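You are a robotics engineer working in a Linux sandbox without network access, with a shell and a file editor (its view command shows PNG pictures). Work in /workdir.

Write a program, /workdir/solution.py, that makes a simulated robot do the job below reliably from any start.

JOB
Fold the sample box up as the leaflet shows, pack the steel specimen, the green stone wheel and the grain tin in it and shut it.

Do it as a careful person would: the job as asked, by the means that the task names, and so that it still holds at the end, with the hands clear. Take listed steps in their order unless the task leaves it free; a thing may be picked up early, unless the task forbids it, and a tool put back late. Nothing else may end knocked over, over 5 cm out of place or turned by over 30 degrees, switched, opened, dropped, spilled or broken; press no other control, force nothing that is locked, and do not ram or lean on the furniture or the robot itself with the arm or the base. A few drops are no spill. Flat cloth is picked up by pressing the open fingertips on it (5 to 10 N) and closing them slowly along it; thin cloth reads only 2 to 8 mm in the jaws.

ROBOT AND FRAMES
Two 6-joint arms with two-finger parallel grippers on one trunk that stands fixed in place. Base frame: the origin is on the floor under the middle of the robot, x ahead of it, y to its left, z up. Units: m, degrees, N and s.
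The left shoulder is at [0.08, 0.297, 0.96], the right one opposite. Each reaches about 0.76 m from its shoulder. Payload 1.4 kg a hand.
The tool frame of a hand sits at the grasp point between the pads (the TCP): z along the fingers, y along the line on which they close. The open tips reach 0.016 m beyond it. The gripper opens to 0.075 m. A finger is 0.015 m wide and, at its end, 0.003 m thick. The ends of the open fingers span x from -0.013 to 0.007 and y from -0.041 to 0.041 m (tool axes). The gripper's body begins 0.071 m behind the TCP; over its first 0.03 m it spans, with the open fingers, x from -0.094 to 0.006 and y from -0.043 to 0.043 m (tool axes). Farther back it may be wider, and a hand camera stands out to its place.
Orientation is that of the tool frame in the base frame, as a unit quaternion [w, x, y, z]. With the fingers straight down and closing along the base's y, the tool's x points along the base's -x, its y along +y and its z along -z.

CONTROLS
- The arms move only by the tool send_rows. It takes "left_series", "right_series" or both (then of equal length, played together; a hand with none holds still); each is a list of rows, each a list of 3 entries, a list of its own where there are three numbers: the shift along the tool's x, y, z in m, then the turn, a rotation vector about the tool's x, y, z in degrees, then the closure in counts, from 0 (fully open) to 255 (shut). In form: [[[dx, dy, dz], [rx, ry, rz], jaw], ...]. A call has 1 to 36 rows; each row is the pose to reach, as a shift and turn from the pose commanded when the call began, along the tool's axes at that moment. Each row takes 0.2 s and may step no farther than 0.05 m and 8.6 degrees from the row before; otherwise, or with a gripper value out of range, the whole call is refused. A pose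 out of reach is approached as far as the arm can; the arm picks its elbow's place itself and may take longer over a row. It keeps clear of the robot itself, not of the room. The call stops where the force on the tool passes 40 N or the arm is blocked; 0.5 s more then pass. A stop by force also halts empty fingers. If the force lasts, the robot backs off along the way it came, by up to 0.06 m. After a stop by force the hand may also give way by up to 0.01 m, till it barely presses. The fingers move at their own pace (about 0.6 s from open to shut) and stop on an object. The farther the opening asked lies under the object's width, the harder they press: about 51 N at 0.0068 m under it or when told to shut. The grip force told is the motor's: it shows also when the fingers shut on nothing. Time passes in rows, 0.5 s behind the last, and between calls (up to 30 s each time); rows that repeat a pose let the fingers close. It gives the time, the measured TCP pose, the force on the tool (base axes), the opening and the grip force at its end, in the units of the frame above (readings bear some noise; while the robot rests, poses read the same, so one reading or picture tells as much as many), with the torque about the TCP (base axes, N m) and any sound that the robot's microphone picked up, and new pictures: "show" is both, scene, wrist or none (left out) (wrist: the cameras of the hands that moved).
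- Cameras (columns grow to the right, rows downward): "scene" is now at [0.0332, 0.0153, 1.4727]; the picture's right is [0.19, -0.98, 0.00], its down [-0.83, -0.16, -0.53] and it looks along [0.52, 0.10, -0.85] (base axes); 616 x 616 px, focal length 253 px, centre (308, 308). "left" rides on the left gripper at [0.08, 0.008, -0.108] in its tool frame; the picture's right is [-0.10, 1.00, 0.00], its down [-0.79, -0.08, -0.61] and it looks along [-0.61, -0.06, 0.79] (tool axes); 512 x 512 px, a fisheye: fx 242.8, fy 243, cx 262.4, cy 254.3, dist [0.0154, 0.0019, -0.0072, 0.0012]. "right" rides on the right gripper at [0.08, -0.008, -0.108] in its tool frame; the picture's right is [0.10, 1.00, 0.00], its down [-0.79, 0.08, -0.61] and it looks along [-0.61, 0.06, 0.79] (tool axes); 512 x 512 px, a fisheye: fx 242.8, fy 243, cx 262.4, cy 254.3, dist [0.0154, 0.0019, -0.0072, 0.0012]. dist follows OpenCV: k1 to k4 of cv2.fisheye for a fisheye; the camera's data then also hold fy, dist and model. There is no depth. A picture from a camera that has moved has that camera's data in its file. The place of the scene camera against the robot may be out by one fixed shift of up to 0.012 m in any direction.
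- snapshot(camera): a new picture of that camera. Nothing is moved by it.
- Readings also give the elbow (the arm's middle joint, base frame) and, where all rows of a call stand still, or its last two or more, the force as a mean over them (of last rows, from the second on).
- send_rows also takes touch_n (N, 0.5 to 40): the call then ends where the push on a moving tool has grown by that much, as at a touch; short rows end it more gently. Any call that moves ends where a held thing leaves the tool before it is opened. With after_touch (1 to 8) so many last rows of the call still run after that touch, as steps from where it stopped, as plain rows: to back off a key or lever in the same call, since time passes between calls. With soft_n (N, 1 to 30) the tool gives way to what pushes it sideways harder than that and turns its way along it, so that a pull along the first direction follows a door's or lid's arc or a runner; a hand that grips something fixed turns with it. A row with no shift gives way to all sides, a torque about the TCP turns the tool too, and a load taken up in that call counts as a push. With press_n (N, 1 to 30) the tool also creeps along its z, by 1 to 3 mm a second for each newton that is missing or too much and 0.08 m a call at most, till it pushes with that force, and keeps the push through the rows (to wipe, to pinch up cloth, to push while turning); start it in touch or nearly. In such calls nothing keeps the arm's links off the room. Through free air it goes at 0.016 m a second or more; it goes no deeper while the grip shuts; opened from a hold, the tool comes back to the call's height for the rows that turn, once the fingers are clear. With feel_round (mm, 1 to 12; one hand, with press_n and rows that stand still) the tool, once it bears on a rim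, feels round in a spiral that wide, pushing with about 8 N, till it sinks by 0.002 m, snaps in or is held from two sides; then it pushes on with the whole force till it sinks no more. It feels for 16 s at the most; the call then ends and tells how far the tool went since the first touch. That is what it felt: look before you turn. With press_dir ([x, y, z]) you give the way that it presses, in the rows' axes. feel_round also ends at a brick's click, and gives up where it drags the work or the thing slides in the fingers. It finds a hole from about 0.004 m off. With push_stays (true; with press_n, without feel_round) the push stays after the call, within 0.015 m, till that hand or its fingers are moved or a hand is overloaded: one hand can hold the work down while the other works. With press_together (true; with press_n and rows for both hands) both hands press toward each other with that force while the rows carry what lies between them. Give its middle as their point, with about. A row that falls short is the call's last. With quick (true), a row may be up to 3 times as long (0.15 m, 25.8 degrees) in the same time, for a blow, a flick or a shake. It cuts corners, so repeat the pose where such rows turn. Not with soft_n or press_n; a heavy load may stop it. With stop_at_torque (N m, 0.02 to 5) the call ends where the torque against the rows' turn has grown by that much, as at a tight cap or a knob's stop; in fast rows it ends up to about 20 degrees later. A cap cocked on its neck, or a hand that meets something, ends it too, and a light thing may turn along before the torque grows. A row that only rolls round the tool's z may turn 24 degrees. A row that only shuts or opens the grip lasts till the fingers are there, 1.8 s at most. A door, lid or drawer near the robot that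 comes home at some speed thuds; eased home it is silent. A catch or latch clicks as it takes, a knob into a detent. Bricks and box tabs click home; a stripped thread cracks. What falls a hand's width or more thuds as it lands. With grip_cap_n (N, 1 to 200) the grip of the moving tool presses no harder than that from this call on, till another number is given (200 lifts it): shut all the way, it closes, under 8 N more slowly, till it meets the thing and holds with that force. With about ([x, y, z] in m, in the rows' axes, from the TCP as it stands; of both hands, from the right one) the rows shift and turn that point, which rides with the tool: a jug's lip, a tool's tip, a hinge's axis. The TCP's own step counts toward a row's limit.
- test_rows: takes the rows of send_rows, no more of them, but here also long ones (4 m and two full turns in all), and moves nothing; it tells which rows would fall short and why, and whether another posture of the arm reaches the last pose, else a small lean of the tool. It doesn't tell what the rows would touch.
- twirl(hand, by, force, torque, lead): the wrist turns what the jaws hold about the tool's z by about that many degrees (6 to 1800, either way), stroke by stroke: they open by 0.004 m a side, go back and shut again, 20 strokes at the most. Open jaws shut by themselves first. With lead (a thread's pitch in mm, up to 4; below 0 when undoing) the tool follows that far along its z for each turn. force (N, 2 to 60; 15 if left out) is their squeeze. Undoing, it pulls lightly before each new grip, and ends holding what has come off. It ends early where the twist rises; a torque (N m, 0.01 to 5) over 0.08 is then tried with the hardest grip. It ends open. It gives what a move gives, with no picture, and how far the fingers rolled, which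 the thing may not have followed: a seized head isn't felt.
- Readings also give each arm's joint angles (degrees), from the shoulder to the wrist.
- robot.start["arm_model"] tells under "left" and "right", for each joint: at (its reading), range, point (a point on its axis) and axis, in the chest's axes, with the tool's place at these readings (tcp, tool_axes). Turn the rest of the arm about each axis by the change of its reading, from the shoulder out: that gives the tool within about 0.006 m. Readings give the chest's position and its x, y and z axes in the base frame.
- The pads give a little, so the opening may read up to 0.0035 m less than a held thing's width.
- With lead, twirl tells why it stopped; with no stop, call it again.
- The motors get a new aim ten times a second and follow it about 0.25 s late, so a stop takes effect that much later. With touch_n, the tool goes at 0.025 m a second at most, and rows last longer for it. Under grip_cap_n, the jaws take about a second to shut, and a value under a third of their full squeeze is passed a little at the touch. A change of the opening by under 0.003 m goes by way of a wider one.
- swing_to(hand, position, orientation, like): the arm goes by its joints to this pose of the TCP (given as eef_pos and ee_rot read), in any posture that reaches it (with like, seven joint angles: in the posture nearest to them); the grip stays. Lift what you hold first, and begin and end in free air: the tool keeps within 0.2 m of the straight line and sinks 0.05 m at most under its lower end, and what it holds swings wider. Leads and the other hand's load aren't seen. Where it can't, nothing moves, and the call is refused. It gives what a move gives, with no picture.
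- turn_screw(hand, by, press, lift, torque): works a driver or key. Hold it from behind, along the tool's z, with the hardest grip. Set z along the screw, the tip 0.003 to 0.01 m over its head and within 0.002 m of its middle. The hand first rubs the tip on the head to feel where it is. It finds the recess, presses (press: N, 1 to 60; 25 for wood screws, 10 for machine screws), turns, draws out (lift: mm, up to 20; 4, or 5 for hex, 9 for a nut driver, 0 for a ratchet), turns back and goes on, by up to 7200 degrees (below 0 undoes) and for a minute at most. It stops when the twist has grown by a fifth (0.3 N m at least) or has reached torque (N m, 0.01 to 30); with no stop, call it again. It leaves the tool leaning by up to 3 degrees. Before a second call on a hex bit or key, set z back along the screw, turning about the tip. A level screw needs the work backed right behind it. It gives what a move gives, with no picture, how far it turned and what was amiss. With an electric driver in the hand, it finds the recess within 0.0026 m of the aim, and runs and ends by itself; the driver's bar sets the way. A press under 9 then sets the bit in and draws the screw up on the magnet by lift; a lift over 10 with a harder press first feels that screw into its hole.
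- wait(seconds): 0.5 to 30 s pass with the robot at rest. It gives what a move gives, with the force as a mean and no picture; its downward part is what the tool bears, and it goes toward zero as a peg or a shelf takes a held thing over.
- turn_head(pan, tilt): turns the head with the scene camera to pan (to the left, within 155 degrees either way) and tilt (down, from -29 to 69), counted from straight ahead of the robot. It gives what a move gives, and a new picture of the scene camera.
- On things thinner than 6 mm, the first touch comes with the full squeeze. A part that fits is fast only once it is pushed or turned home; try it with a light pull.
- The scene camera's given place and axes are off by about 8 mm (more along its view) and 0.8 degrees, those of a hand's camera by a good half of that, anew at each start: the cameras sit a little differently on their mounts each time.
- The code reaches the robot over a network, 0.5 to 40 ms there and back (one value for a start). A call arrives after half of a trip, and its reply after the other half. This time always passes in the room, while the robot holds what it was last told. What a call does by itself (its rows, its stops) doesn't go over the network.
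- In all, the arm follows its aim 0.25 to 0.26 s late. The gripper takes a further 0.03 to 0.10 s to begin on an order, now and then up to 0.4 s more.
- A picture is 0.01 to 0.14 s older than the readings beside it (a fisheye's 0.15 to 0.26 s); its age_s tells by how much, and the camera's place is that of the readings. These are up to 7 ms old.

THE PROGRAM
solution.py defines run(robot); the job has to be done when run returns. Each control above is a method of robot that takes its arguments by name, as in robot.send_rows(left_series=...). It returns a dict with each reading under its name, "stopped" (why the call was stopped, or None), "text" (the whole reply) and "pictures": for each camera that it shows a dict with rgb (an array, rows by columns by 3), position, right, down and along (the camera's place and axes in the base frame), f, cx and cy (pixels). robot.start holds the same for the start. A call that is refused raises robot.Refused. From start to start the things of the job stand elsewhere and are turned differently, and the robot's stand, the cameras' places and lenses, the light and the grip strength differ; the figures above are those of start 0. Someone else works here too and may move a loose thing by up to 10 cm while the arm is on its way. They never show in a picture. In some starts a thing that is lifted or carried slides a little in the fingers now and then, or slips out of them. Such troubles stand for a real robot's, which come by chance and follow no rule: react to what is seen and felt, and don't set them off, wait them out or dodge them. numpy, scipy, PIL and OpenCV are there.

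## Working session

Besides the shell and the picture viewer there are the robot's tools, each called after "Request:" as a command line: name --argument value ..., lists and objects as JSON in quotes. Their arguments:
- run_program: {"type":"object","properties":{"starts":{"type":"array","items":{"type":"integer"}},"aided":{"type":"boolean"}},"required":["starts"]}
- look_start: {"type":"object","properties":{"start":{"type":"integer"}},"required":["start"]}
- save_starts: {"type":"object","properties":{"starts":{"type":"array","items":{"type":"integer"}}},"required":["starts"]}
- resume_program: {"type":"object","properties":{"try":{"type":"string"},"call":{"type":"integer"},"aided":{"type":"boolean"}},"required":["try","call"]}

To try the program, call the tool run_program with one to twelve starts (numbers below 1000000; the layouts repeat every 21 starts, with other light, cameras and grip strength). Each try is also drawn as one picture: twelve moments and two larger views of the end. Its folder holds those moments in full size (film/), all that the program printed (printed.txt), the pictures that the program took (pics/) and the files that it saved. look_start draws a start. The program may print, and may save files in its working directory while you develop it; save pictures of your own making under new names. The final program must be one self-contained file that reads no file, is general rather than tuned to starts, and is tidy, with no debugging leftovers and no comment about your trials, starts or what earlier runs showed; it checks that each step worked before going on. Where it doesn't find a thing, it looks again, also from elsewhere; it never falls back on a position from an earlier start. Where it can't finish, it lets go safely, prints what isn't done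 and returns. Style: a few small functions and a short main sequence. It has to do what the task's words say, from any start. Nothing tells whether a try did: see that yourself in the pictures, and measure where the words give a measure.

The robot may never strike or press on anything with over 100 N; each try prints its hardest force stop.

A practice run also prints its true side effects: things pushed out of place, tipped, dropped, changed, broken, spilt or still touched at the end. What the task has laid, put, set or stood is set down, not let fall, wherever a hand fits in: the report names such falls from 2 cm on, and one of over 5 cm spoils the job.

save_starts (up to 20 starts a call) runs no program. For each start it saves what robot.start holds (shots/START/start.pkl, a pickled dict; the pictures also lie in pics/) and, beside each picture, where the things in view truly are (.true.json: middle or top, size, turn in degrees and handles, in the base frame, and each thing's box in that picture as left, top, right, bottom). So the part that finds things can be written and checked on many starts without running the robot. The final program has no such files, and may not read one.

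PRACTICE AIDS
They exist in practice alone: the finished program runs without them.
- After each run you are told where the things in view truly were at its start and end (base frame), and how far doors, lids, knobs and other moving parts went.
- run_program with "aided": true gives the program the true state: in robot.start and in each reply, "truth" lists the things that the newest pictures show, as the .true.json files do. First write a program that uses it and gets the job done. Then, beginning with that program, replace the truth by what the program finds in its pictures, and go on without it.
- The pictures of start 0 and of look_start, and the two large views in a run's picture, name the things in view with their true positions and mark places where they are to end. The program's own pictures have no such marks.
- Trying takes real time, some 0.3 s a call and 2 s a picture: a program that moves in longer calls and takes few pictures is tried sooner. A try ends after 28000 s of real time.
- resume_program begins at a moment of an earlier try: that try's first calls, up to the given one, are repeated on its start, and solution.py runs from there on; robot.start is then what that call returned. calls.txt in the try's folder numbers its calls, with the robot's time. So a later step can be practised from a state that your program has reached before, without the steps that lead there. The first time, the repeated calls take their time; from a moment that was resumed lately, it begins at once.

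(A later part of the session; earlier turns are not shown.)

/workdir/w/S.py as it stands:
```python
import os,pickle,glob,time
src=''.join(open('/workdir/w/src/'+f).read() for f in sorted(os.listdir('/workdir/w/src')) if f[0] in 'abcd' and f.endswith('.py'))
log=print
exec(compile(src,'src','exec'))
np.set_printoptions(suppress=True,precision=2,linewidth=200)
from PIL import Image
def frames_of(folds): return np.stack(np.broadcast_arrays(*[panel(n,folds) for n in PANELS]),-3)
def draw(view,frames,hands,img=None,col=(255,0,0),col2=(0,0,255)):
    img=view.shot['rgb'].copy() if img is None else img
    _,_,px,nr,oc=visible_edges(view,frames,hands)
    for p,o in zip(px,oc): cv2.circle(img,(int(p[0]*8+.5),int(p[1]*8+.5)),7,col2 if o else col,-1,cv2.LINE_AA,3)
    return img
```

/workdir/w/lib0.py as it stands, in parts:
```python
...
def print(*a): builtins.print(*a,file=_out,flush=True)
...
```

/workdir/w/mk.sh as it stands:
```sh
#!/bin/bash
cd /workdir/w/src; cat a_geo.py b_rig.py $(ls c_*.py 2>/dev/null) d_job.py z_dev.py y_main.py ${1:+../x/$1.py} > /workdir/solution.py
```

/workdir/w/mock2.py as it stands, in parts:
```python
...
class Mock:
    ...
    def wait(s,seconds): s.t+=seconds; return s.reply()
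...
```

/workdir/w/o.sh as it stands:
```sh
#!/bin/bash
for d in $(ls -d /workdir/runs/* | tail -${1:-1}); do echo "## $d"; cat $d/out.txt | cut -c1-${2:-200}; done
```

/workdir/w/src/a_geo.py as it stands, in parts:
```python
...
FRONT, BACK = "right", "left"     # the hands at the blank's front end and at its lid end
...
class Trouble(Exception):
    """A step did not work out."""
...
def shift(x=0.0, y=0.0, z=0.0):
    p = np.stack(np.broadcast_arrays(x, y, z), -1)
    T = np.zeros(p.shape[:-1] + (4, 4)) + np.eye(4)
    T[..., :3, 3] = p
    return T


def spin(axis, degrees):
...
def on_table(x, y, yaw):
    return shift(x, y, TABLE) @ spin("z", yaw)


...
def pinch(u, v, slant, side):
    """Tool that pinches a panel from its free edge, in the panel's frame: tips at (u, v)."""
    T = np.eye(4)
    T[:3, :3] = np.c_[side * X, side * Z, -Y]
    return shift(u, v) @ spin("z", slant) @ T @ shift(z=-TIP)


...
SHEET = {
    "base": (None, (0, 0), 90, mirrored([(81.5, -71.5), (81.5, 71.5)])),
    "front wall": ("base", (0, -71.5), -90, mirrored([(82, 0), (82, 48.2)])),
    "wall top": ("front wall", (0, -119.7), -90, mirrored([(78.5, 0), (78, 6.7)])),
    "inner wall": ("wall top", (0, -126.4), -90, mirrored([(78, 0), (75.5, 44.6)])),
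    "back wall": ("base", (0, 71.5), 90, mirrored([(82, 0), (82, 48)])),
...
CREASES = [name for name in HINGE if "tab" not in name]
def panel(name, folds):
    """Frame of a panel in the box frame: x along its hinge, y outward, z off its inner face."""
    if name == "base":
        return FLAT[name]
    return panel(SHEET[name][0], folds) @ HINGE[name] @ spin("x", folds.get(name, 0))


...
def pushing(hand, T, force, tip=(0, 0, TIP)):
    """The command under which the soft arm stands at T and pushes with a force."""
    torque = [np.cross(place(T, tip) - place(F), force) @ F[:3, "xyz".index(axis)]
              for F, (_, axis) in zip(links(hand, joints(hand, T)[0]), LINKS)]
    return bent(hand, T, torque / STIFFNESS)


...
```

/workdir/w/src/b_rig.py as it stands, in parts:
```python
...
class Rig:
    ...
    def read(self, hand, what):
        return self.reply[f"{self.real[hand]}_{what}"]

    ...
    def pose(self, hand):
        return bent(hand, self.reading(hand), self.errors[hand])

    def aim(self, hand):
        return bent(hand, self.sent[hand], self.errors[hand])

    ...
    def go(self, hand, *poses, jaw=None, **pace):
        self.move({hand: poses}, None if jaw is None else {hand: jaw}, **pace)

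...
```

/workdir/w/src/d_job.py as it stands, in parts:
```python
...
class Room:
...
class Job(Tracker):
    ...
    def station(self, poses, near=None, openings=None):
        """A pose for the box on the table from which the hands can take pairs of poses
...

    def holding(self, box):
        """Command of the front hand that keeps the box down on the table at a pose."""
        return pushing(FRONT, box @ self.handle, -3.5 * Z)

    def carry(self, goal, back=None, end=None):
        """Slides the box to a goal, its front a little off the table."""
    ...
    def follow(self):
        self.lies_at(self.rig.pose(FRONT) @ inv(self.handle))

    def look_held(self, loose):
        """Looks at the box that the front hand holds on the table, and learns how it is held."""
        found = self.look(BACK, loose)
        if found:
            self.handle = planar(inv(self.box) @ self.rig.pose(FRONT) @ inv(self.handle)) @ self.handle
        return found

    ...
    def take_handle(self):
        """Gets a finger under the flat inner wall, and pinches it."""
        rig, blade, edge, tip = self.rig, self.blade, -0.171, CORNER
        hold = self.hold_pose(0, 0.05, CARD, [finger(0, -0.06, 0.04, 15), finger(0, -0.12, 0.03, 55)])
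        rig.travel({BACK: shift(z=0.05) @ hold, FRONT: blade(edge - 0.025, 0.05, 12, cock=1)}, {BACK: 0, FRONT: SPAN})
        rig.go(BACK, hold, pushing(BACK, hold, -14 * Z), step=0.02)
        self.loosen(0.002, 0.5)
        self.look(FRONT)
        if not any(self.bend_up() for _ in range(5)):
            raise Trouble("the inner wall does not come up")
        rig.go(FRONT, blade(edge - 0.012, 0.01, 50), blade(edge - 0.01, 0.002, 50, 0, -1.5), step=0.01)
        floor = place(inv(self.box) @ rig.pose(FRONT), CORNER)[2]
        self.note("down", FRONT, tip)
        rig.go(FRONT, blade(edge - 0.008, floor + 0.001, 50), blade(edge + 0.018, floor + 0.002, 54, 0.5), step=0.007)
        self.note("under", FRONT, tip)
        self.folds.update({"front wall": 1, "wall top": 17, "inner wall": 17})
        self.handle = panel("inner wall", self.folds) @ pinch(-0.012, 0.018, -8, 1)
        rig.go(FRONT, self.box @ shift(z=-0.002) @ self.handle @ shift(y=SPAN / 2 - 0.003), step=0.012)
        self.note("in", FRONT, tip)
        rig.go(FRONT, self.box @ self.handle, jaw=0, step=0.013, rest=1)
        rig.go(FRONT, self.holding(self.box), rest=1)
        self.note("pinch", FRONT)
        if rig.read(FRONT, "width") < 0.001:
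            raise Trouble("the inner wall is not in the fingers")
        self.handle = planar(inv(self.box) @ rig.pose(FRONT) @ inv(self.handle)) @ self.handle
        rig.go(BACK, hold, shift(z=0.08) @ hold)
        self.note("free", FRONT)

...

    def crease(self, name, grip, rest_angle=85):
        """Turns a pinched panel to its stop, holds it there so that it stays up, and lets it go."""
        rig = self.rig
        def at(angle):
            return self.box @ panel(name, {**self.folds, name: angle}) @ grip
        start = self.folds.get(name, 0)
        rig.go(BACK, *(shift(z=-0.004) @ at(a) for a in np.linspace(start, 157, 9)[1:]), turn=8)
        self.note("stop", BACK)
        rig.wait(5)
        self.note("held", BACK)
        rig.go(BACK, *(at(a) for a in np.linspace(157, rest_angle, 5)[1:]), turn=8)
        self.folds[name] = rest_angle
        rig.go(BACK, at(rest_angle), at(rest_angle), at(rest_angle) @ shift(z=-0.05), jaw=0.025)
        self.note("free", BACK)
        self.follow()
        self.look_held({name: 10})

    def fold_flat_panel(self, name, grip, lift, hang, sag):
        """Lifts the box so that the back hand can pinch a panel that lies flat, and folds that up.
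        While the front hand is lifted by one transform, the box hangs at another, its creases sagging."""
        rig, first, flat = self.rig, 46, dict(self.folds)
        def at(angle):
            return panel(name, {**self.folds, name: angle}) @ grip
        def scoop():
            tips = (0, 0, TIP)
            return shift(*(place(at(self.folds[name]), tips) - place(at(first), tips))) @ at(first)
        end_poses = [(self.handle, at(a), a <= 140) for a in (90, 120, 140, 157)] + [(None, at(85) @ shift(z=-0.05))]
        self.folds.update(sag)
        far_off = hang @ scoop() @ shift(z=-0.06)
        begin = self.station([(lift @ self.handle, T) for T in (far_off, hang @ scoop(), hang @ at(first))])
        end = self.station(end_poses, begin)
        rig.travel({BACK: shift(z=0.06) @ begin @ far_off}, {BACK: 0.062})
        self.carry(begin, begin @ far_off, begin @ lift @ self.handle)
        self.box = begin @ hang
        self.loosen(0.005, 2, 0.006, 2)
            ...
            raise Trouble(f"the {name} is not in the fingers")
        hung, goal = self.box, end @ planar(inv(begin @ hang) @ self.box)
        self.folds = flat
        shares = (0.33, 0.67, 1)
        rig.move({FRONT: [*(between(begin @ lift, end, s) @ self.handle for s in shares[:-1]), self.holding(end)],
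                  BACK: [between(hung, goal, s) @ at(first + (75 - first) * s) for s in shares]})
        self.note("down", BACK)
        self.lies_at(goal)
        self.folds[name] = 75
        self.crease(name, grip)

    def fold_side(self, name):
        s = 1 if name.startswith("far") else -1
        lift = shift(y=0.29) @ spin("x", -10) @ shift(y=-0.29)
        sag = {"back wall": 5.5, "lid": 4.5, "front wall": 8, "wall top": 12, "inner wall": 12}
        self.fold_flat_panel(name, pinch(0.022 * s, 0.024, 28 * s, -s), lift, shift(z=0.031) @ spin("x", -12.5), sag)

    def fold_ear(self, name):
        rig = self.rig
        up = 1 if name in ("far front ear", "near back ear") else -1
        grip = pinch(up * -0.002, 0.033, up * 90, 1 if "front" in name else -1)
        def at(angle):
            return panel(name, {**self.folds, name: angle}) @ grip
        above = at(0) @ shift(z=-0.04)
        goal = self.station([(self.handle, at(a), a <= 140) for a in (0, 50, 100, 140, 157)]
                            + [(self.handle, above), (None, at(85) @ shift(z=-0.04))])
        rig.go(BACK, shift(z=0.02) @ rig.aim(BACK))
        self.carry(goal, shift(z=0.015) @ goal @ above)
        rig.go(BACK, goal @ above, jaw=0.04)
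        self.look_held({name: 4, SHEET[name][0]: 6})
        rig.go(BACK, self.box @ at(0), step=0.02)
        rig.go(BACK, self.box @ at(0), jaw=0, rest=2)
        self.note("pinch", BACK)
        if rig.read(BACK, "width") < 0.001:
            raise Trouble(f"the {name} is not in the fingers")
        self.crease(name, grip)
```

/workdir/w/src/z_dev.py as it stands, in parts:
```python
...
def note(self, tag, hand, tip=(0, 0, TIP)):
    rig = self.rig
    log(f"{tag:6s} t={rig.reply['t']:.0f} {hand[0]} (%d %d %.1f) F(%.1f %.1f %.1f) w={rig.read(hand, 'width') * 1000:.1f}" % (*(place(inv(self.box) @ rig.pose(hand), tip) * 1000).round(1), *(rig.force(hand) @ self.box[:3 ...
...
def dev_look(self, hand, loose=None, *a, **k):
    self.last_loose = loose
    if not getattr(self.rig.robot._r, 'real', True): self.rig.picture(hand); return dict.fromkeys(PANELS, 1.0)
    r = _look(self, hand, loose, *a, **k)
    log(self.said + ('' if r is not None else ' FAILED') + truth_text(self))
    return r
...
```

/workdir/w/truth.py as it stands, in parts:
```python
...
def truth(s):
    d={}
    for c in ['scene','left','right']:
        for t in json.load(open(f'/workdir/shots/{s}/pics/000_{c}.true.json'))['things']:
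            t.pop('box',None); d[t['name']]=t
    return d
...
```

```bash
cd /workdir/w; sed -i "s/    if not getattr(self.rig.robot._r, 'real', True): self.rig.picture(hand); return dict.fromkeys(PANELS, 1.0)/    if not getattr(self.rig.robot._r, 'real', True):\n        if 'front wall' in (loose or {}) and not self.folds['front wall']: self.folds['front wall'] = 8\n        self.rig.picture(hand); return dict.fromkeys(PANELS, 1.0)/" src/z_dev.py; ./mk.sh; python3 mock2.py 18
```

```text
box [0.359 0.009 0.74 ] 5.0
==== calib (call 1)
errors [[0.0, 0.0, 0.0, 0.0, 0.0, 0.0], [0.0, 0.0, 0.0, 0.0, 0.0, 0.0]] [0, 0]
==== handle (call 23)
hold 12 240 180 slack 36.0
==== far side (call 42)
station [0.32 0.02] 35.0 slack 23.0
station [ 0.38 -0.04] 7.0 slack 25.0
  MOCK call 48 left slack 4.0 row 5 of 6 [-34.  77. -62.  66. -30.  43.] [ 0.472 -0.043  0.778]
==== near side (call 53)
station [ 0.455 -0.07 ] 7.0 slack 6.0
station [ 0.335 -0.04 ] 14.0 slack 19.0
  MOCK call 57 left slack 5.0 row 1 of 5 [-68.  34.  41. -40.  26.  35.] [ 0.315 -0.075  0.806]
==== near front ear (call 64)
station [0.365 0.05 ] -14.0 slack 21.0
==== far front ear (call 75)
station [0.38 0.14] -14.0 slack 11.0
  MOCK call 80 left other 5.0 row 2 of 3
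  MOCK call 81 left other 5.0 row 0 of 3
  MOCK call 82 left other 3.0 row 0 of 24
==== far back ear (call 86)
station [0.365 0.14 ] -14.0 slack 24.0
==== near back ear (call 97)
station [0.357 0.129] -15.0 slack 23.0
==== end (call 108)
mock time 197 calls 109
```

Request:
resume_program --try "028_start18" --call 25 --aided true

```text
start 18: the program ran to its end; ended at 138 s after 53 calls; force stops 0; side effects: sample box inner is still touched; sample box left dust is still touched; sample box left front ear is still touched; sample box left back ear is still touched; picture: runs/036_start18/film.png
truly, at the start (base frame, m): sample box middle [0.359, 0.009, 0.741], turned 5.0 degrees; steel specimen middle [0.538, -0.221, 0.75], turned 108.0 degrees; sample box inside top [0.359, 0.011, 0.743], turned 5.0 degrees; green stone wheel middle [0.395, -0.275, 0.749], turned 56.0 degrees; grain tin middle [0.439, 0.456, 0.749], turned 141.0 degrees; sample box inner wall middle [0.372, -0.14, 0.741], turned to 0.0 degrees (shut 90.0, open 0.0); sample box lid middle [0.344, 0.195, 0.741], turned to 0.0 degrees (shut 90.0, open 0.0); sample box wall top middle [0.37, -0.113, 0.741], turned to -0.0 degrees (shut 90.0, open 0.0); sample box back wall middle [0.352, 0.105, 0.741], turned to -0.0 degrees (shut 90.0, open 0.0); sample box front wall middle [0.367, -0.086, 0.741], turned to -0.0 degrees (shut 90.0, open 0.0); sample box right lid wing middle [0.439, 0.206, 0.741], turned to 0.0 degrees (shut 90.0, open 0.0); sample box right back ear middle [0.457, 0.113, 0.741], turned to 0.0 degrees (shut 90.0, open 0.0); sample box left lid wing middle [0.249, 0.19, 0.741], turned to 0.0 degrees (shut 90.0, open 0.0); sample box lid flap middle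 [0.337, 0.281, 0.741], turned to 0.0 degrees (shut 90.0, open 0.0); sample box left front ear middle [0.262, -0.096, 0.741], turned to -0.0 degrees (shut 90.0, open 0.0); sample box left back ear middle [0.246, 0.096, 0.741], turned to 0.0 degrees (shut 90.0, open 0.0)
truly, at the end (base frame, m): sample box middle [0.268, 0.015, 0.761], turned 44.0 degrees; steel specimen middle [0.538, -0.221, 0.75], turned 108.0 degrees; sample box inside top [0.267, 0.016, 0.762], turned 44.0 degrees; green stone wheel middle [0.395, -0.275, 0.749], turned 56.0 degrees; sample box inner wall middle [0.37, -0.087, 0.799], turned to 11.9 degrees (shut 90.0, open 0.0); sample box left front ear middle [0.279, -0.103, 0.806], turned to 0.6 degrees (shut 90.0, open 0.0); sample box wall top middle [0.353, -0.071, 0.786], turned to 7.2 degrees (shut 90.0, open 0.0); sample box front wall middle [0.335, -0.052, 0.779], turned to 2.0 degrees (shut 90.0, open 0.0); sample box right front ear middle [0.395, 0.014, 0.798], turned to -19.5 degrees (shut 90.0, open 0.0); sample box left side middle [0.211, -0.035, 0.789], turned to 99.9 degrees (shut 90.0, open 0.0); sample box right side middle [0.322, 0.074, 0.78], turned to 97.1 degrees (shut 90.0, open 0.0); sample box left back ear middle [0.142, 0.029, 0.772], turned to -7.4 degrees (shut 90.0, open 0.0); sample box back wall middle [0.202, 0.082, 0.747], turned to 9.0 degrees (shut 90.0, open 0.0); sample box right back ear middle [0.269, 0.147, 0.764], turned to -32.1 degrees (shut 90.0, open 0.0); sample box lid middle [0.138, 0.147, 0.747], turned to 2.1 degrees (shut 90.0, open 0.0); sample box right lid wing middle [0.204, 0.215, 0.742], turned to 2.4 degrees (shut 90.0, open 0.0)
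truly, parts that move: sample box inner wall turns from 90 (shut) to 0 (open) degrees: 0 at the start, 0 to 20.2 on the way, 11.9 at the end; sample box lid turns from 90 (shut) to 0 (open) degrees: 0 at the start, 0 to 5.5 on the way, 2.1 at the end; sample box wall top turns from 90 (shut) to 0 (open) degrees: -0 at the start, -0 to 13.1 on the way, 7.2 at the end; sample box back wall turns from 90 (shut) to 0 (open) degrees: -0 at the start, -0.3 to 9 on the way, 9 at the end; sample box front wall turns from 90 (shut) to 0 (open) degrees: -0 at the start, -0 to 21.4 on the way, 2 at the end; sample box right lid wing turns from 90 (shut) to 0 (open) degrees: 0 at the start, 0 to 2.4 on the way, 2.4 at the end; sample box right back ear turns from 90 (shut) to 0 (open) degrees: 0 at the start, -49.3 to 3.2 on the way, -32.1 at the end; sample box left lid wing turns from 90 (shut) to 0 (open) degrees: 0 at the start, 0 to 0.3 on the way, 0.3 at the end
```

```bash
cd /workdir/w; ./o.sh
```

```text
## /workdir/runs/036_start18
==== handle (call 26)
hold 12 270 180 slack 41.0
look029 r 114/0 d(0 1 0|0 0 0)  box(0 -1) y0 z0 t0 
push   t=56 r (-8 -168 -0.8) F(-2.3 -7.5 6.1) w=75.0 box(0 -1) y0 z0 t0 
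top    t=57 r (-7 -168 5.3) F(0.2 -2.7 -0.9) w=75.0 box(0 0) y0 z0 t0 F=2 
off    t=59 r (-4 -184 7.6) F(1.6 1.1 -0.9) w=75.0 box(0 0) y0 z0 t0 F=1 T=1 
push   t=62 r (-6 -167 -0.7) F(-1.5 -6.1 1.8) w=75.0 box(0 0) y0 z0 t0 
top    t=64 r (-4 -152 49.5) F(0.4 -5.0 -0.6) w=75.0 box(0 0) y0 z0 t0 F=21 T=11 I=10 
off    t=66 r (-4 -184 21.3) F(0.7 0.5 -1.5) w=75.0 box(0 0) y0 z0 t0 F=6 T=1 I=1 
look039 r 260/10 d(-1 -1 0|0 0 0) F:5/6 T:1/1 I:1/1 box(2 1) y0 z0 t0 
down   t=69 r (-4 -185 0.6) F(-0.5 0.1 1.5) w=75.0 box(2 1) y0 z0 t0 
under  t=71 r (-3 -155 2.8) F(0.8 -0.3 0.1) w=75.0 box(2 1) y0 z0 t0 F=7 
in     t=72 r (1 -146 5.9) F(-1.0 -0.1 -1.6) w=75.0 box(2 1) y0 z0 t0 F=10 
pinch  t=74 r (10 -138 15.9) F(0.8 1.9 1.5) w=2.2 box(3 1) y0 z0 t0 F=7 T=12 I=14 
free   t=76 r (10 -138 15.9) F(0.1 -0.0 2.9) w=2.2 box(3 1) y0 z0 t0 
==== far side (call 46)
station [0.32 0.02] 35.0 slack 23.0
station [ 0.38 -0.04] 7.0 slack 25.0
look049 l 155/22 d(5 1 -1|-0 0 0) F:11/14 T:13/9 I:13/9 B:5/5 lid:4/4 box(0 5) y-1 z36 t13 Eb=1 F=14 T=9 I=9 B=5 lid=4 
gape   t=83 l (108 -24 4.6) F(0.1 -1.1 0.6) w=61.9 box(0 5) y-1 z36 t14 
pinch  t=85 l (98 -24 20.4) F(1.7 0.5 -0.1) w=2.0 box(-6 1) y0 z30 t13 S=44 Eb=3 F=19 T=7 I=7 lid=6 
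down   t=87 l (86 -147 -27.8) F(0.7 0.8 0.9) w=2.0 box(9 -72) y-26 z1 t0 S=74 Ef=-5 Eb=1 F=6 T=13 I=16 B=-0 
stop   t=90 l (62 -25 24.4) F(-3.5 2.5 5.1) w=5.6 box(7 -7) y-1 z1 t0 S=144 Ef=-14 Eb=-12 eb=1 F=4 I=18 lid=-0 
held   t=96 l (60 -24 18.9) F(-1.8 0.8 3.4) w=2.5 box(7 -7) y-1 z1 t0 S=154 Ef=-49 Eb=-49 
free   t=100 l (87 0 67.1) F(1.9 -1.4 -0.4) w=24.9 box(6 -6) y-1 z1 t0 S=88 Ef=-22 Eb=-22 
look057 l 202/82 d(12 -5 0|-0 -0 -1) T:18/12 S:89/88 Ef:0/-22 Eb:-0/-22 FAILED box(7 -2) y0 z1 t0 
==== near side (call 58)
station [ 0.455 -0.07 ] 7.0 slack 6.0
station [ 0.335 -0.04 ] 14.0 slack 19.0
look061 l 122/23 d(6 3 8|-1 -0 -0) F:10/13 T:13/6 I:13/12 B:5/4 lid:4/4 Ef:-0/-16 Eb:-0/-22 box(-1 3) y0 z41 t13 Ef=-16 F=13 T=6 I=12 B=4 lid=4 
gape   t=108 l (-107 -22 2.4) F(-1.3 1.4 1.4) w=62.3 box(-1 3) y-1 z40 t13 
pinch  t=109 l (-99 -24 18.0) F(-1.4 -0.3 0.4) w=2.0 box(1 -2) y-1 z33 t14 s=45 Ef=-20 F=18 T=4 I=10 B=6 lid=5 
down   t=111 l (-192 5 -3.5) F(1.2 0.4 4.3) w=2.0 box(-103 40) y6 z1 t0 s=71 ef=-6 eb=0 F=8 T=10 I=18 B=0 
stop   t=115 l (-52 -30 20.6) F(-1.4 3.1 5.7) w=3.9 box(4 -11) y-1 z1 t0 s=145 ef=-14 eb=-12 lid=-0 
held   t=120 l (-51 -29 18.1) F(-0.1 0.4 2.3) w=2.7 box(3 -10) y-1 z1 t0 s=150 ef=-35 eb=-36 F=7 
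free   t=125 l (-87 -2 71.4) F(-0.3 -1.2 -0.8) w=24.9 box(0 -9) y-1 z1 t0 s=85 ef=-15 eb=-15 
look069 l 111/68 d(3 -4 0|-0 -0 1) F:3/7 T:18/10 Ef:-0/-20 Eb:-0/-22 s:91/85 ef:-0/-15 eb:-0/-15 FAILED box(6 -2) y-1 z1 t0 
==== near front ear (call 70)
station [0.365 0.02 ] -14.0 slack 18.0
look074 l 145/36 d(11 -3 0|-0 0 0) T:17/11 Ef:-0/-20 Eb:0/-22 s:85/85 ef:4/-15 eb:0/-15 box(-3 4) y0 z1 t0 F=3 I=20 
pinch  t=132 l (-83 -102 30.4) F(-0.6 -0.7 -0.1) w=2.2 box(-3 3) y-1 z1 t0 ef=0 F=2 T=12 
['stopped in row 24 (left hand): the arm was blocked; the commanded pose is now the measured one']
TROUBLE stopped in row 24 (left hand): the arm was blocked; the commanded pose is now the measured one ['line 775, in fold_ear', 'line 705, in crease', 'line 298, in go', 'line 280, in move', 'line 29
```

```bash
cd /workdir/w; python3 - <<'E'
p='src/d_job.py'; s=open(p).read()
s=s.replace('''    def holding(self, box):
        """Command of the front hand that keeps the box down on the table at a pose."""
        return pushing(FRONT, box @ self.handle, -3.5 * Z)
''','''    def holding(self, box, force=7):
        """Command of the front hand that keeps the box down on the table at a pose."""
        return pushing(FRONT, box @ self.handle, -force * Z)
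''')
s=s.replace('''        rig.go(FRONT, self.holding(self.box), rest=1)
        self.note("pinch", FRONT)
''','''        rig.go(FRONT, self.holding(self.box, 15), rest=1)
        self.note("press", FRONT)
        rig.go(FRONT, self.holding(self.box), rest=1)
        self.note("pinch", FRONT)
''')
a=s.index('    def crease('); b=s.index('    def fold_flat_panel')
s=s[:a]+'''    def crease(self, name, grip, utmost, loose=()):
        """Turns a pinched panel far over, holds it there so that it stays up, and lets it go."""
        rig, rest_angle = self.rig, 85
        def at(angle):
            return self.box @ panel(name, {**self.folds, name: angle}) @ grip
        rig.go(BACK, *(shift(z=-0.004) @ at(a) for a in np.linspace(self.folds[name], utmost, 7)[1:]), turn=8)
        self.note("stop", BACK)
        rig.wait(5)
        self.note("held", BACK)
        rig.go(BACK, *(at(a) for a in np.linspace(utmost, rest_angle, 5)[1:]), turn=8)
        self.folds[name] = rest_angle
        rig.go(BACK, at(rest_angle), at(rest_angle), at(rest_angle) @ shift(z=-0.05), jaw=0.025)
        self.note("free", BACK)
        self.follow()
        self.folds.update(loose)
        self.look_held(dict.fromkeys([name, *loose], 9))

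'''+s[b:]
s=s.replace("def fold_flat_panel(self, name, grip, lift, hang, sag):","def raise_panel(self, name, grip, lift, hang, sag):")
s=s.replace('''        self.folds[name] = 75
        self.crease(name, grip)
''','''        self.folds[name] = 75
''')
s=s.replace('''        self.fold_flat_panel(name, pinch(0.022 * s, 0.024, 28 * s, -s), lift, shift(z=0.031) @ spin("x", -12.5), sag)
''','''        grip = pinch(0.022 * s, 0.024, 28 * s, -s)
        self.raise_panel(name, grip, lift, shift(z=0.036) @ spin("x", -13), sag)
        self.crease(name, grip, 152, {name.replace("side", end + " ear"): -10 for end in ("front", "back")})
''')
s=s.replace('''{"back wall": 5.5, "lid": 4.5, "front wall": 8, "wall top": 12, "inner wall": 12}''','''{"back wall": 5, "lid": 4.3, "front wall": 10, "wall top": 4, "inner wall": 18}''')
s=s.replace('''self.folds.update({"front wall": 1, "wall top": 17, "inner wall": 17})''','''self.folds.update({"front wall": 1, "wall top": 8, "inner wall": 26})''')
s=s.replace("for a in (90, 120, 140, 157)]","for a in (90, 120, 140, 152)]")
a=s.index('        above = at(0) @ shift(z=-0.04)')
s=s[:a]+'''        above = at(self.folds[name]) @ shift(z=-0.04)
        goal = self.station([(self.handle, at(a)) for a in (0, 50, 100, 140)]
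                            + [(self.handle, above), (None, at(85) @ shift(z=-0.04))])
        rig.go(BACK, shift(z=0.02) @ rig.aim(BACK))
        self.carry(goal, shift(z=0.015) @ goal @ above, self.holding(goal, 14))
        rig.go(BACK, goal @ above, jaw=0.04)
        self.look_held({name: 6, SHEET[name][0]: 3})
        rig.go(BACK, self.box @ at(self.folds[name]), step=0.02)
        rig.go(BACK, self.box @ at(self.folds[name]), jaw=0, rest=2)
        self.note("pinch", BACK)
        self.note("A", FRONT)
        if rig.read(BACK, "width") < 0.001:
            raise Trouble(f"the {name} is not in the fingers")
        rig.go(BACK, *(shift(z=0.008) @ self.box @ at(a) for a in (self.folds[name], 10, 35)), turn=5)
        self.note("over", BACK)
        self.folds[name] = 35
        self.crease(name, grip, 143)
'''
open(p,'w').write(s)
E
./mk.sh; python3 mock2.py 18
```

```text
box [0.359 0.009 0.74 ] 5.0
==== calib (call 1)
errors [[0.0, 0.0, 0.0, 0.0, 0.0, 0.0], [0.0, 0.0, 0.0, 0.0, 0.0, 0.0]] [0, 0]
==== handle (call 23)
hold 12 240 180 slack 36.0
==== far side (call 43)
station [0.32 0.02] 35.0 slack 22.0
station [ 0.365 -0.01 ] 14.0 slack 22.0
==== near side (call 54)
station [ 0.44 -0.13] -0.0 slack 4.0
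station [ 0.335 -0.1  ] 14.0 slack 23.0
  MOCK call 56 left slack 4.0 row 10 of 11 [-72.  32.  39. -37.  23.  37.] [ 0.288 -0.105  0.821]
  MOCK call 58 left slack 4.0 row 4 of 5 [-68.  44.  26. -37.  21.  39.] [ 0.325 -0.142  0.791]
==== near front ear (call 65)
station [ 0.365 -0.01 ] -7.0 slack 24.0
  MOCK call 72 left other -3.0 row 5 of 10
==== far front ear (call 77)
station [ 0.395 -0.04 ] -14.0 slack -2.0
TROUBLE no room to work on the box ['line 767, in fold_ear', 'line 595, in station']
mock time 134 calls 78
```

Request:
resume_program --try "028_start18" --call 25 --aided true

```text
start 18: the program ran to its end; ended at 153 s after 62 calls; force stops 0; side effects: sample box inner is still touched; picture: runs/037_start18/film.png
truly, at the start (base frame, m): sample box middle [0.359, 0.009, 0.741], turned 5.0 degrees; steel specimen middle [0.538, -0.221, 0.75], turned 108.0 degrees; sample box inside top [0.359, 0.011, 0.743], turned 5.0 degrees; green stone wheel middle [0.395, -0.275, 0.749], turned 56.0 degrees; grain tin middle [0.439, 0.456, 0.749], turned 141.0 degrees; sample box inner wall middle [0.372, -0.14, 0.741], turned to 0.0 degrees (shut 90.0, open 0.0); sample box lid middle [0.344, 0.195, 0.741], turned to 0.0 degrees (shut 90.0, open 0.0); sample box wall top middle [0.37, -0.113, 0.741], turned to -0.0 degrees (shut 90.0, open 0.0); sample box back wall middle [0.352, 0.105, 0.741], turned to -0.0 degrees (shut 90.0, open 0.0); sample box front wall middle [0.367, -0.086, 0.741], turned to -0.0 degrees (shut 90.0, open 0.0); sample box right lid wing middle [0.439, 0.206, 0.741], turned to 0.0 degrees (shut 90.0, open 0.0); sample box right back ear middle [0.457, 0.113, 0.741], turned to 0.0 degrees (shut 90.0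, open 0.0); sample box left lid wing middle [0.249, 0.19, 0.741], turned to 0.0 degrees (shut 90.0, open 0.0); sample box lid flap middle [0.337, 0.281, 0.741], turned to 0.0 degrees (shut 90.0, open 0.0); sample box left front ear middle [0.262, -0.096, 0.741], turned to -0.0 degrees (shut 90.0, open 0.0); sample box left back ear middle [0.246, 0.096, 0.741], turned to 0.0 degrees (shut 90.0, open 0.0)
truly, at the end (base frame, m): sample box middle [0.317, 0.106, 0.76], turned 5.0 degrees; steel specimen middle [0.552, -0.269, 0.75], turned 110.0 degrees; sample box inside top [0.318, 0.108, 0.762], turned 5.0 degrees; green stone wheel middle [0.391, -0.274, 0.749], turned 58.0 degrees; grain tin middle [0.439, 0.456, 0.749], turned 141.0 degrees; sample box inner wall middle [0.333, -0.039, 0.775], turned to 23.8 degrees (shut 90.0, open 0.0); sample box wall top middle [0.328, -0.016, 0.763], turned to 5.2 degrees (shut 90.0, open 0.0); sample box front wall middle [0.325, 0.011, 0.761], turned to 4.1 degrees (shut 90.0, open 0.0); sample box left front ear middle [0.272, 0.021, 0.8], turned to 65.4 degrees (shut 90.0, open 0.0); sample box right front ear middle [0.417, 0.017, 0.762], turned to -12.2 degrees (shut 90.0, open 0.0); sample box right side middle [0.404, 0.113, 0.766], turned to 85.6 degrees (shut 90.0, open 0.0); sample box left side middle [0.239, 0.099, 0.802], turned to 79.1 degrees (shut 90.0, open 0.0); sample box back wall middle [0.31, 0.202, 0.762], turned to 1.4 degrees (shut 90.0, open 0.0); sample box right back ear middle [0.403, 0.207, 0.765], turned to -14.0 degrees (shut 90.0, open 0.0); sample box left back ear middle [0.227, 0.194, 0.804], turned to -9.5 degrees (shut 90.0, open 0.0); box leaflet middle [0.691, 0.056, 0.873], turned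 -105.0 degrees
truly, parts that move: sample box inner wall turns from 90 (shut) to 0 (open) degrees: 0 at the start, 0 to 31.7 on the way, 23.8 at the end; sample box lid turns from 90 (shut) to 0 (open) degrees: 0 at the start, -0.1 to 4.7 on the way, 0.7 at the end; sample box wall top turns from 90 (shut) to 0 (open) degrees: -0 at the start, -0 to 11.1 on the way, 5.2 at the end; sample box back wall turns from 90 (shut) to 0 (open) degrees: -0 at the start, -0.6 to 4.9 on the way, 1.4 at the end; sample box front wall turns from 90 (shut) to 0 (open) degrees: -0 at the start, -4.3 to 20.9 on the way, 4.1 at the end; sample box right lid wing turns from 90 (shut) to 0 (open) degrees: 0 at the start, 0 to 0.1 on the way, 0.1 at the end; sample box right back ear turns from 90 (shut) to 0 (open) degrees: 0 at the start, -34.9 to 1.3 on the way, -14 at the end; sample box left lid wing turns from 90 (shut) to 0 (open) degrees: 0 at the start, 0 to 0.3 on the way, 0.3 at the end
```

```bash
cd /workdir/w; ./o.sh | tail -n +14
```

```text
in     t=72 r (1 -147 4.5) F(1.2 -0.8 -0.9) w=75.0 box(2 1) y0 z0 t0 F=10 
press  t=74 r (10 -139 5.0) F(1.6 3.9 7.9) w=2.1 box(3 -1) y0 z0 t0 F=-0 T=10 I=24 
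pinch  t=75 r (10 -139 7.6) F(1.1 2.0 3.2) w=2.1 box(3 -1) y0 z0 t0 
free   t=76 r (10 -139 7.4) F(-0.7 1.8 3.2) w=2.1 box(3 -1) y0 z1 t0 
==== far side (call 47)
station [0.32 0.02] 35.0 slack 24.0
station [ 0.365 -0.01 ] 14.0 slack 22.0
look050 l 145/19 d(4 1 -2|0 -1 0) F:11/10 T:5/6 I:18/16 B:5/4 lid:4/4 box(-2 6) y-1 z39 t13 Eb=1 F=10 T=6 I=16 B=4 lid=4 
gape   t=84 l (107 -24 5.0) F(0.7 -0.7 -0.2) w=62.0 box(-3 7) y-1 z39 t13 
pinch  t=86 l (98 -24 20.1) F(0.7 -0.0 -0.4) w=2.1 box(-7 1) y0 z32 t13 S=44 F=14 T=4 I=15 B=5 lid=5 
down   t=88 l (89 -100 -24.3) F(0.8 -1.0 1.1) w=2.1 box(8 -42) y-21 z1 t0 S=72 Ef=-1 F=0 T=10 I=27 B=-0 
stop   t=91 l (60 -27 25.0) F(-4.4 3.3 5.9) w=5.2 box(4 -10) y-1 z0 t0 S=142 Ef=-8 Eb=-8 eb=1 lid=-0 
held   t=97 l (58 -27 20.6) F(-4.6 2.1 3.1) w=2.6 box(4 -10) y-1 z0 t0 S=150 Ef=-34 Eb=-35 
free   t=101 l (87 0 63.9) F(0.5 -0.5 -0.6) w=25.2 box(3 -9) y-1 z1 t0 S=86 Ef=-14 Eb=-14 
look058 l 222/19 d(11 -4 0|-0 -0 -0) S:87/86 Ef:-9/-14 Eb:-12/-14 box(-4 0) y0 z1 t0 
==== near side (call 59)
station [ 0.44 -0.13] -0.0 slack 4.0
station [ 0.335 -0.1  ] 14.0 slack 23.0
look062 l 143/16 d(-1 2 8|-0 -1 -0) F:10/9 T:4/5 I:18/18 B:5/3 lid:4/3 Ef:-9/-14 box(-5 7) y0 z43 t13 F=9 T=5 I=18 B=3 lid=3 
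gape   t=109 l (-107 -21 0.7) F(-1.0 0.3 0.7) w=62.2 box(-5 7) y0 z42 t13 
pinch  t=110 l (-100 -22 16.0) F(-1.3 0.4 0.3) w=2.1 box(-3 2) y-1 z35 t13 s=44 F=14 T=3 I=15 B=5 lid=5 
down   t=112 l (-178 -15 -9.8) F(0.9 1.2 -0.9) w=2.1 box(-99 30) y12 z2 t1 s=72 ef=-1 F=1 T=9 I=25 B=1 
stop   t=115 l (-51 -29 20.1) F(-2.5 3.6 4.4) w=3.4 box(4 -8) y-1 z1 t0 s=142 ef=-9 eb=-7 F=4 I=24 B=-0 lid=0 
held   t=120 l (-51 -29 18.0) F(-0.1 -0.2 2.0) w=2.2 box(3 -7) y-1 z1 t0 s=147 ef=-24 eb=-24 
free   t=125 l (-85 -1 67.1) F(-1.3 1.1 -0.1) w=25.1 box(1 -7) y-1 z1 t0 s=85 ef=-9 eb=-10 
look070 l 170/10 d(-1 2 0|-0 -0 -0) Ef:-10/-14 s:85/85 ef:-9/-9 eb:-11/-10 box(-2 -2) y-1 z1 t0 
==== near front ear (call 71)
station [ 0.35 -0.04] -7.0 slack 13.0
look075 l 130/5 d(3 -3 0|-0 0 0) I:26/32 s:86/84 ef:-9/-9 box(-5 3) y0 z1 t0 F=0 T=6 I=32 
pinch  t=132 l (-88 -99 29.4) F(-1.3 1.2 -0.1) w=2.0 box(-5 3) y0 z1 t0 
A      t=132 r (-1 -133 5.8) F(-0.9 -2.0 11.7) w=2.3 box(-5 3) y0 z1 t0 
over   t=135 l (-79 -104 29.7) F(-2.3 0.5 -2.5) w=7.0 box(-19 6) y9 z0 t0 ef=2 I=30 
stop   t=139 l (-64 -63 40.7) F(0.3 -4.5 4.5) w=3.8 box(-54 0) y26 z8 t5 s=92 ef=113 F=-4 B=2 
held   t=144 l (-64 -63 40.1) F(0.1 -3.9 4.3) w=3.8 box(-54 0) y26 z8 t5 
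free   t=149 l (-56 -73 75.1) F(0.1 0.9 -1.0) w=25.4 box(-54 0) y26 z8 t5 s=79 ef=67 F=-0 T=4 B=1 
look083 l 9/211 d(-6 -1 0|0 -0 -2) T:8/4 I:26/31 s:86/79 ef:86/66 FAILED box(-62 -9) y22 z8 t5 
==== far front ear (call 84)
station [0.365 0.14 ] -21.0 slack 4.0
['right hand out of reach, approached as far as the arm can: row 10 (row 10: the arm would meet the other arm; short by 0.004 m and 0.0 degrees)']
TROUBLE row 10 (row 10: the arm would meet the other arm; short by 0.004 m and 0.0 degrees) ['line 770, in fold_ear', 'line 624, in carry', 'line 280, in move', 'line 295, in send']
```

```bash
cd /workdir/w; cat truth.py; python3 - <<'E'
from truth import truth
import numpy as np
t=truth(18)
for k,v in t.items():
    if any(x in k for x in('front ear','wall top','front wall','inner wall','leaflet','left side')): print(k,{a:b for a,b in v.items() if a not in('name','box')})
for n in range(20):
    t=truth(n)
    def c(k): 
        v=t.get(k); return None if v is None else (round(v['centre'][0],2),round(v['centre'][1],2),round(v['yaw']))
    print(n,'box',c('sample box'),'leaf',c('box leaflet'),'steel',c('steel specimen'),'wheel',c('green stone wheel'),'tin',c('grain tin'))
E
```

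```text
import json,pickle,glob,numpy as np
def truth(s):
    d={}
    for c in ['scene','left','right']:
        for t in json.load(open(f'/workdir/shots/{s}/pics/000_{c}.true.json'))['things']:
            t.pop('box',None); d[t['name']]=t
    return d
if __name__=='__main__':
    from collections import defaultdict
    P=defaultdict(list)
    for s in range(20):
        d=truth(s)
        b=d['sample box']
        st=pickle.load(open(f'/workdir/shots/{s}/start.pkl','rb'))
        print(s,b['centre'],b['size'],b['yaw'],[ (d[k]['centre'],d[k]['size'],d[k]['yaw']) if k in d else None for k in ['steel specimen','green stone wheel','grain tin']], st['chest position'], [k for k in d if not k.startswith('sample box') and k not in ['steel specimen','green stone wheel','grain tin']])
        y=np.radians(b['yaw']);R=np.array([[np.cos(y),-np.sin(y),0],[np.sin(y),np.cos(y),0],[0,0,1]])
        for k,t in d.items():
            if 'pivot' in t:
                P[k].append(np.r_[R.T@(np.array(t['centre'])-b['centre']),R.T@(np.array(t['pivot'])-b['centre']),R.T@t['axis'],R.T@(np.array(t.get('handles',[b['centre']])[0])-b['centre']),np.array(t['shut_open'])/1000])
    np.set_printoptions(suppress=True,precision=1,linewidth=200)
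    for k,v in P.items():
        v=np.array(v)*1000; print(f'{k:32s}',len(v),v.mean(0),v.std(0)[:6].max().round(1))
sample box inner wall {'centre': [0.372, -0.14, 0.741], 'handles': [[0.373, -0.156, 0.741]], 'moves': 'turns', 'axis': [-1.0, -0.08, 0.0], 'pivot': [0.37, -0.117, 0.741], 'now': 0.0, 'shut_open': [90.0, 0.0]}
sample box wall top {'centre': [0.37, -0.113, 0.741], 'moves': 'turns', 'axis': [-1.0, -0.08, 0.0], 'pivot': [0.369, -0.11, 0.741], 'now': -0.0, 'shut_open': [90.0, 0.0]}
sample box front wall {'centre': [0.367, -0.086, 0.741], 'moves': 'turns', 'axis': [-1.0, -0.08, 0.0], 'pivot': [0.365, -0.062, 0.741], 'now': -0.0, 'shut_open': [90.0, 0.0]}
sample box left front ear {'centre': [0.262, -0.096, 0.741], 'handles': [[0.274, -0.118, 0.741]], 'moves': 'turns', 'axis': [-1.0, -0.08, 0.0], 'pivot': [0.259, -0.067, 0.741], 'now': -0.0, 'shut_open': [90.0, 0.0]}
0 box (0.49, 0.22, 147) leaf None steel (0.62, -0.16, -50) wheel (0.45, -0.21, -73) tin (0.54, 0.45, 117)
1 box (0.33, 0.01, 151) leaf None steel (0.34, -0.33, 123) wheel (0.45, -0.26, 102) tin (0.25, 0.21, -16)
2 box (0.44, 0.05, -27) leaf None steel (0.34, -0.19, 116) wheel (0.44, -0.28, -58) tin (0.37, 0.33, -88)
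3 box (0.37, 0.04, -155) leaf None steel (0.47, -0.36, 123) wheel (0.26, -0.16, 13) tin (0.27, 0.23, -144)
4 box (0.52, 0.15, 28) leaf None steel (0.38, -0.12, -155) wheel (0.42, -0.21, -78) tin (0.43, 0.5, -67)
5 box (0.5, -0.05, 20) leaf None steel (0.3, -0.12, -3) wheel (0.35, -0.39, 42) tin (0.54, 0.42, 175)
6 box (0.3, 0.08, 23) leaf None steel (0.54, -0.22, -163) wheel (0.25, -0.17, 154) tin (0.26, 0.41, -164)
7 box (0.46, 0.17, 136) leaf None steel (0.34, -0.23, -161) wheel (0.55, -0.28, 102) tin (0.4, 0.38, -18)
8 box (0.33, 0.13, 18) leaf None steel (0.39, -0.14, 113) wheel (0.48, -0.17, -7) tin (0.36, 0.57, -139)
9 box (0.51, 0.23, 142) leaf None steel (0.6, -0.13, 11) wheel (0.46, -0.19, 179) tin (0.43, 0.49, 151)
10 box (0.42, 0.03, -10) leaf None steel (0.42, -0.17, -156) wheel (0.34, -0.16, -132) tin (0.39, 0.42, 146)
11 box (0.3, 0.03, -29) leaf None steel (0.25, -0.16, -20) wheel (0.42, -0.19, -172) tin (0.29, 0.42, -62)
12 box (0.43, 0.06, -4) leaf None steel (0.32, -0.35, -97) wheel (0.53, -0.27, 171) tin (0.44, 0.48, 126)
13 box (0.41, -0.1, 22) leaf None steel (0.41, -0.4, -140) wheel (0.52, -0.36, 3) tin (0.53, 0.34, 48)
14 box (0.31, -0.03, 0) leaf None steel (0.21, -0.24, 86) wheel (0.58, -0.27, 174) tin (0.34, 0.39, -118)
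15 box (0.31, -0.11, 27) leaf None steel (0.33, -0.36, -171) wheel (0.44, -0.29, -59) tin (0.48, 0.28, 106)
16 box (0.47, 0.09, 176) leaf None steel (0.32, -0.18, 7) wheel (0.62, -0.24, -136) tin (0.36, 0.42, 2)
17 box (0.44, -0.05, -178) leaf None steel (0.34, -0.35, -58) wheel (0.66, -0.23, 145) tin (0.41, 0.34, -21)
18 box (0.36, 0.01, 5) leaf None steel (0.54, -0.22, 108) wheel (0.4, -0.28, 56) tin (0.44, 0.46, 141)
19 box (0.4, 0.16, 176) leaf None steel (0.31, -0.3, -79) wheel (0.47, -0.29, -127) tin (0.34, 0.51, 31)
```

```bash
cd /workdir/w; cat > st1.py <<'E'
from S import *
import itertools,sys
class R: pass
def mk(room,folds):
    j=Job.__new__(Job); j.room=room; j.box=on_table(0.36,0,0); j.folds=dict.fromkeys(CREASES,0.0); j.folds.update({"front wall": 1, "wall top": 8, "inner wall": 26}); j.folds.update(folds)
    j.handle=panel("inner wall", j.folds) @ pinch(-0.012, 0.018, -8, 1); return j
import S
msg=[]
S.__dict__['log']=lambda *a: msg.append(a); S.__dict__['ENOUGH']=30
def st(j,poses):
    try: j.station(poses)
    except Trouble: pass
    a=msg[-1]; return f"({a[1][0]:.2f},{a[1][1]:5.2f},{a[2]:3.0f}) {a[4]:3.0f}"
ROOMS=[Room(0.13,0.53,0.44),Room(0.22,0.62,0.44),Room(0.32,0.72,0.44)]
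if __name__=='__main__':
  t=time.time()
  for name in ('far front ear','near front ear','far back ear','near back ear'):
    up = 1 if name in ("far front ear", "near back ear") else -1
    for side in (1,-1):
      for sl in (60,75,90,105,120):
        grip = pinch(up * -0.002, 0.033, up * sl, side); out=[]
        for room in ROOMS:
            j=mk(room,{'far side':85,'near side':85})
            at=lambda a: panel(name,{**j.folds,name:a})@grip
            out.append(st(j,[(j.handle,at(a)) for a in (-12,20,50,100,143)]+[(j.handle,at(-12)@shift(z=-0.04)),(j.handle,at(85)@shift(z=-0.04))]))
        print(name,side,sl,*out)
  print(time.time()-t)
E
python3 st1.py
```

```text
far front ear 1 60 (0.37,-0.01,-14)  -1 (0.40,-0.01,-35)  -0 (0.34,-0.01, -7)  -0
far front ear 1 75 (0.37,-0.01,-14)  -1 (0.40,-0.01,-35)  -0 (0.34,-0.01, -7)  -0
far front ear 1 90 (0.37,-0.01,-14)  -1 (0.40, 0.11,-28)   8 (0.40, 0.11,-28)   8
far front ear 1 105 (0.37,-0.01,-14)  -1 (0.38, 0.05,-21)  -0 (0.34,-0.01, -7)  -0
far front ear 1 120 (0.37,-0.01,-14)  -1 (0.40, 0.02,-21)  -1 (0.34,-0.01, -7)  -0
far front ear -1 60 (0.37,-0.01,-14)  -1 (0.40,-0.01,-35)  -0 (0.34,-0.01, -7)  -0
far front ear -1 75 (0.37,-0.01,-14)  -1 (0.40,-0.01,-35)  -0 (0.34,-0.01, -7)  -0
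far front ear -1 90 (0.37,-0.01,-14)  -1 (0.40,-0.01,-35)  -0 (0.34,-0.01, -7)  -0
far front ear -1 105 (0.35, 0.02,  7)  -0 (0.35, 0.02,  7)  -0 (0.35, 0.02,  7)  -0
far front ear -1 120 (0.40,-0.01, -0)  -0 (0.40,-0.01, -0)  -0 (0.40,-0.01, -0)  -0
near front ear 1 60 (0.37,-0.01,-14)  -1 (0.40,-0.01,-35)  -0 (0.34,-0.01, -7)  -0
near front ear 1 75 (0.37,-0.01,-14)  -1 (0.40,-0.01,-35)  -0 (0.34,-0.01, -7)  -0
near front ear 1 90 (0.37, 0.08, -7)  21 (0.38, 0.02,-14)  21 (0.38, 0.02,-14)  21
near front ear 1 105 (0.40, 0.11, -0)  21 (0.41, 0.02,-14)  30 (0.41, 0.02,-14)  30
near front ear 1 120 (0.41, 0.05, -0)   6 (0.44, 0.14, -7)  31 (0.44,-0.01,-21)  32
near front ear -1 60 (0.37,-0.01,-14)  -1 (0.40,-0.01,-35)  -0 (0.34,-0.01, -7)  -0
near front ear -1 75 (0.37,-0.01,-14)  -1 (0.41,-0.01,-21)  -0 (0.34,-0.01, -7)  -0
near front ear -1 90 (0.37,-0.01,-14)  -1 (0.41,-0.01,-14)  -1 (0.34,-0.01, -7)  -0
near front ear -1 105 (0.37,-0.01,-14)  -1 (0.37,-0.01,-14)  -0 (0.34,-0.01, -7)  -0
near front ear -1 120 (0.38, 0.02, -7)  -0 (0.38, 0.02, -7)  -0 (0.38, 0.02, -7)  -0
far back ear 1 60 (0.35,-0.04, -0)  -1 (0.38, 0.05, -0)  -0 (0.34,-0.01, -7)  -0
far back ear 1 75 (0.37,-0.01, -0)  -1 (0.40, 0.02, -7)  -0 (0.34,-0.01, -7)  -0
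far back ear 1 90 (0.38,-0.01, -0)  -1 (0.35, 0.02,-14)  -0 (0.34,-0.01, -7)  -0
far back ear 1 105 (0.37,-0.01,-14)  -1 (0.37,-0.01, 14)  -1 (0.34,-0.01, -7)  -0
far back ear 1 120 (0.40,-0.01,  7)  -0 (0.40,-0.01,  7)  -0 (0.34,-0.01, -7)  -0
far back ear -1 60 (0.34, 0.05, -0)  27 (0.37, 0.02, -0)  26 (0.38, 0.02, -0)  25
far back ear -1 75 (0.35, 0.02, -0)  30 (0.35, 0.02, -0)  30 (0.38, 0.05,  7)  30
far back ear -1 90 (0.31, 0.02, -0)  31 (0.31, 0.02, -0)  31 (0.38, 0.08, 14)  28
far back ear -1 105 (0.26, 0.08, 21)  30 (0.29, 0.11, 28)  30 (0.38, 0.05, 28)  14
far back ear -1 120 (0.26, 0.14, 35)  22 (0.29, 0.11, 42)  22 (0.34,-0.01, -7)  -0
near back ear 1 60 (0.38,-0.01, -7)  -1 (0.38,-0.01, -7)  -1 (0.34,-0.01, -7)  -0
near back ear 1 75 (0.35,-0.01, 14)  -1 (0.35,-0.01, 14)  -1 (0.34,-0.01, -7)  -0
near back ear 1 90 (0.32,-0.01, -0)  -1 (0.32,-0.01, -0)  -1 (0.34,-0.01, -7)  -0
near back ear 1 105 (0.35,-0.01, 14)  -1 (0.35,-0.01, 14)  -1 (0.34,-0.01, -7)  -0
near back ear 1 120 (0.36, 0.00, -0)  -1 (0.36, 0.00, -0)  -1 (0.36, 0.00, -0)  -1
near back ear -1 60 (0.34, 0.14, -7)  19 (0.34, 0.14, -7)  19 (0.35, 0.05, -7)  14
near back ear -1 75 (0.40, 0.14, -0)  21 (0.38, 0.11,-14)  30 (0.38, 0.11,-14)  30
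near back ear -1 90 (0.37, 0.14, -7)  22 (0.40, 0.14,-14)  32 (0.41, 0.11,-21)  31
near back ear -1 105 (0.38, 0.14, -7)   7 (0.40, 0.14,-21)  28 (0.44, 0.11,-28)  31
near back ear -1 120 (0.37,-0.01,-14)  -1 (0.40, 0.11,-28)  16 (0.46, 0.14,-35)  30
8.663447141647339
```

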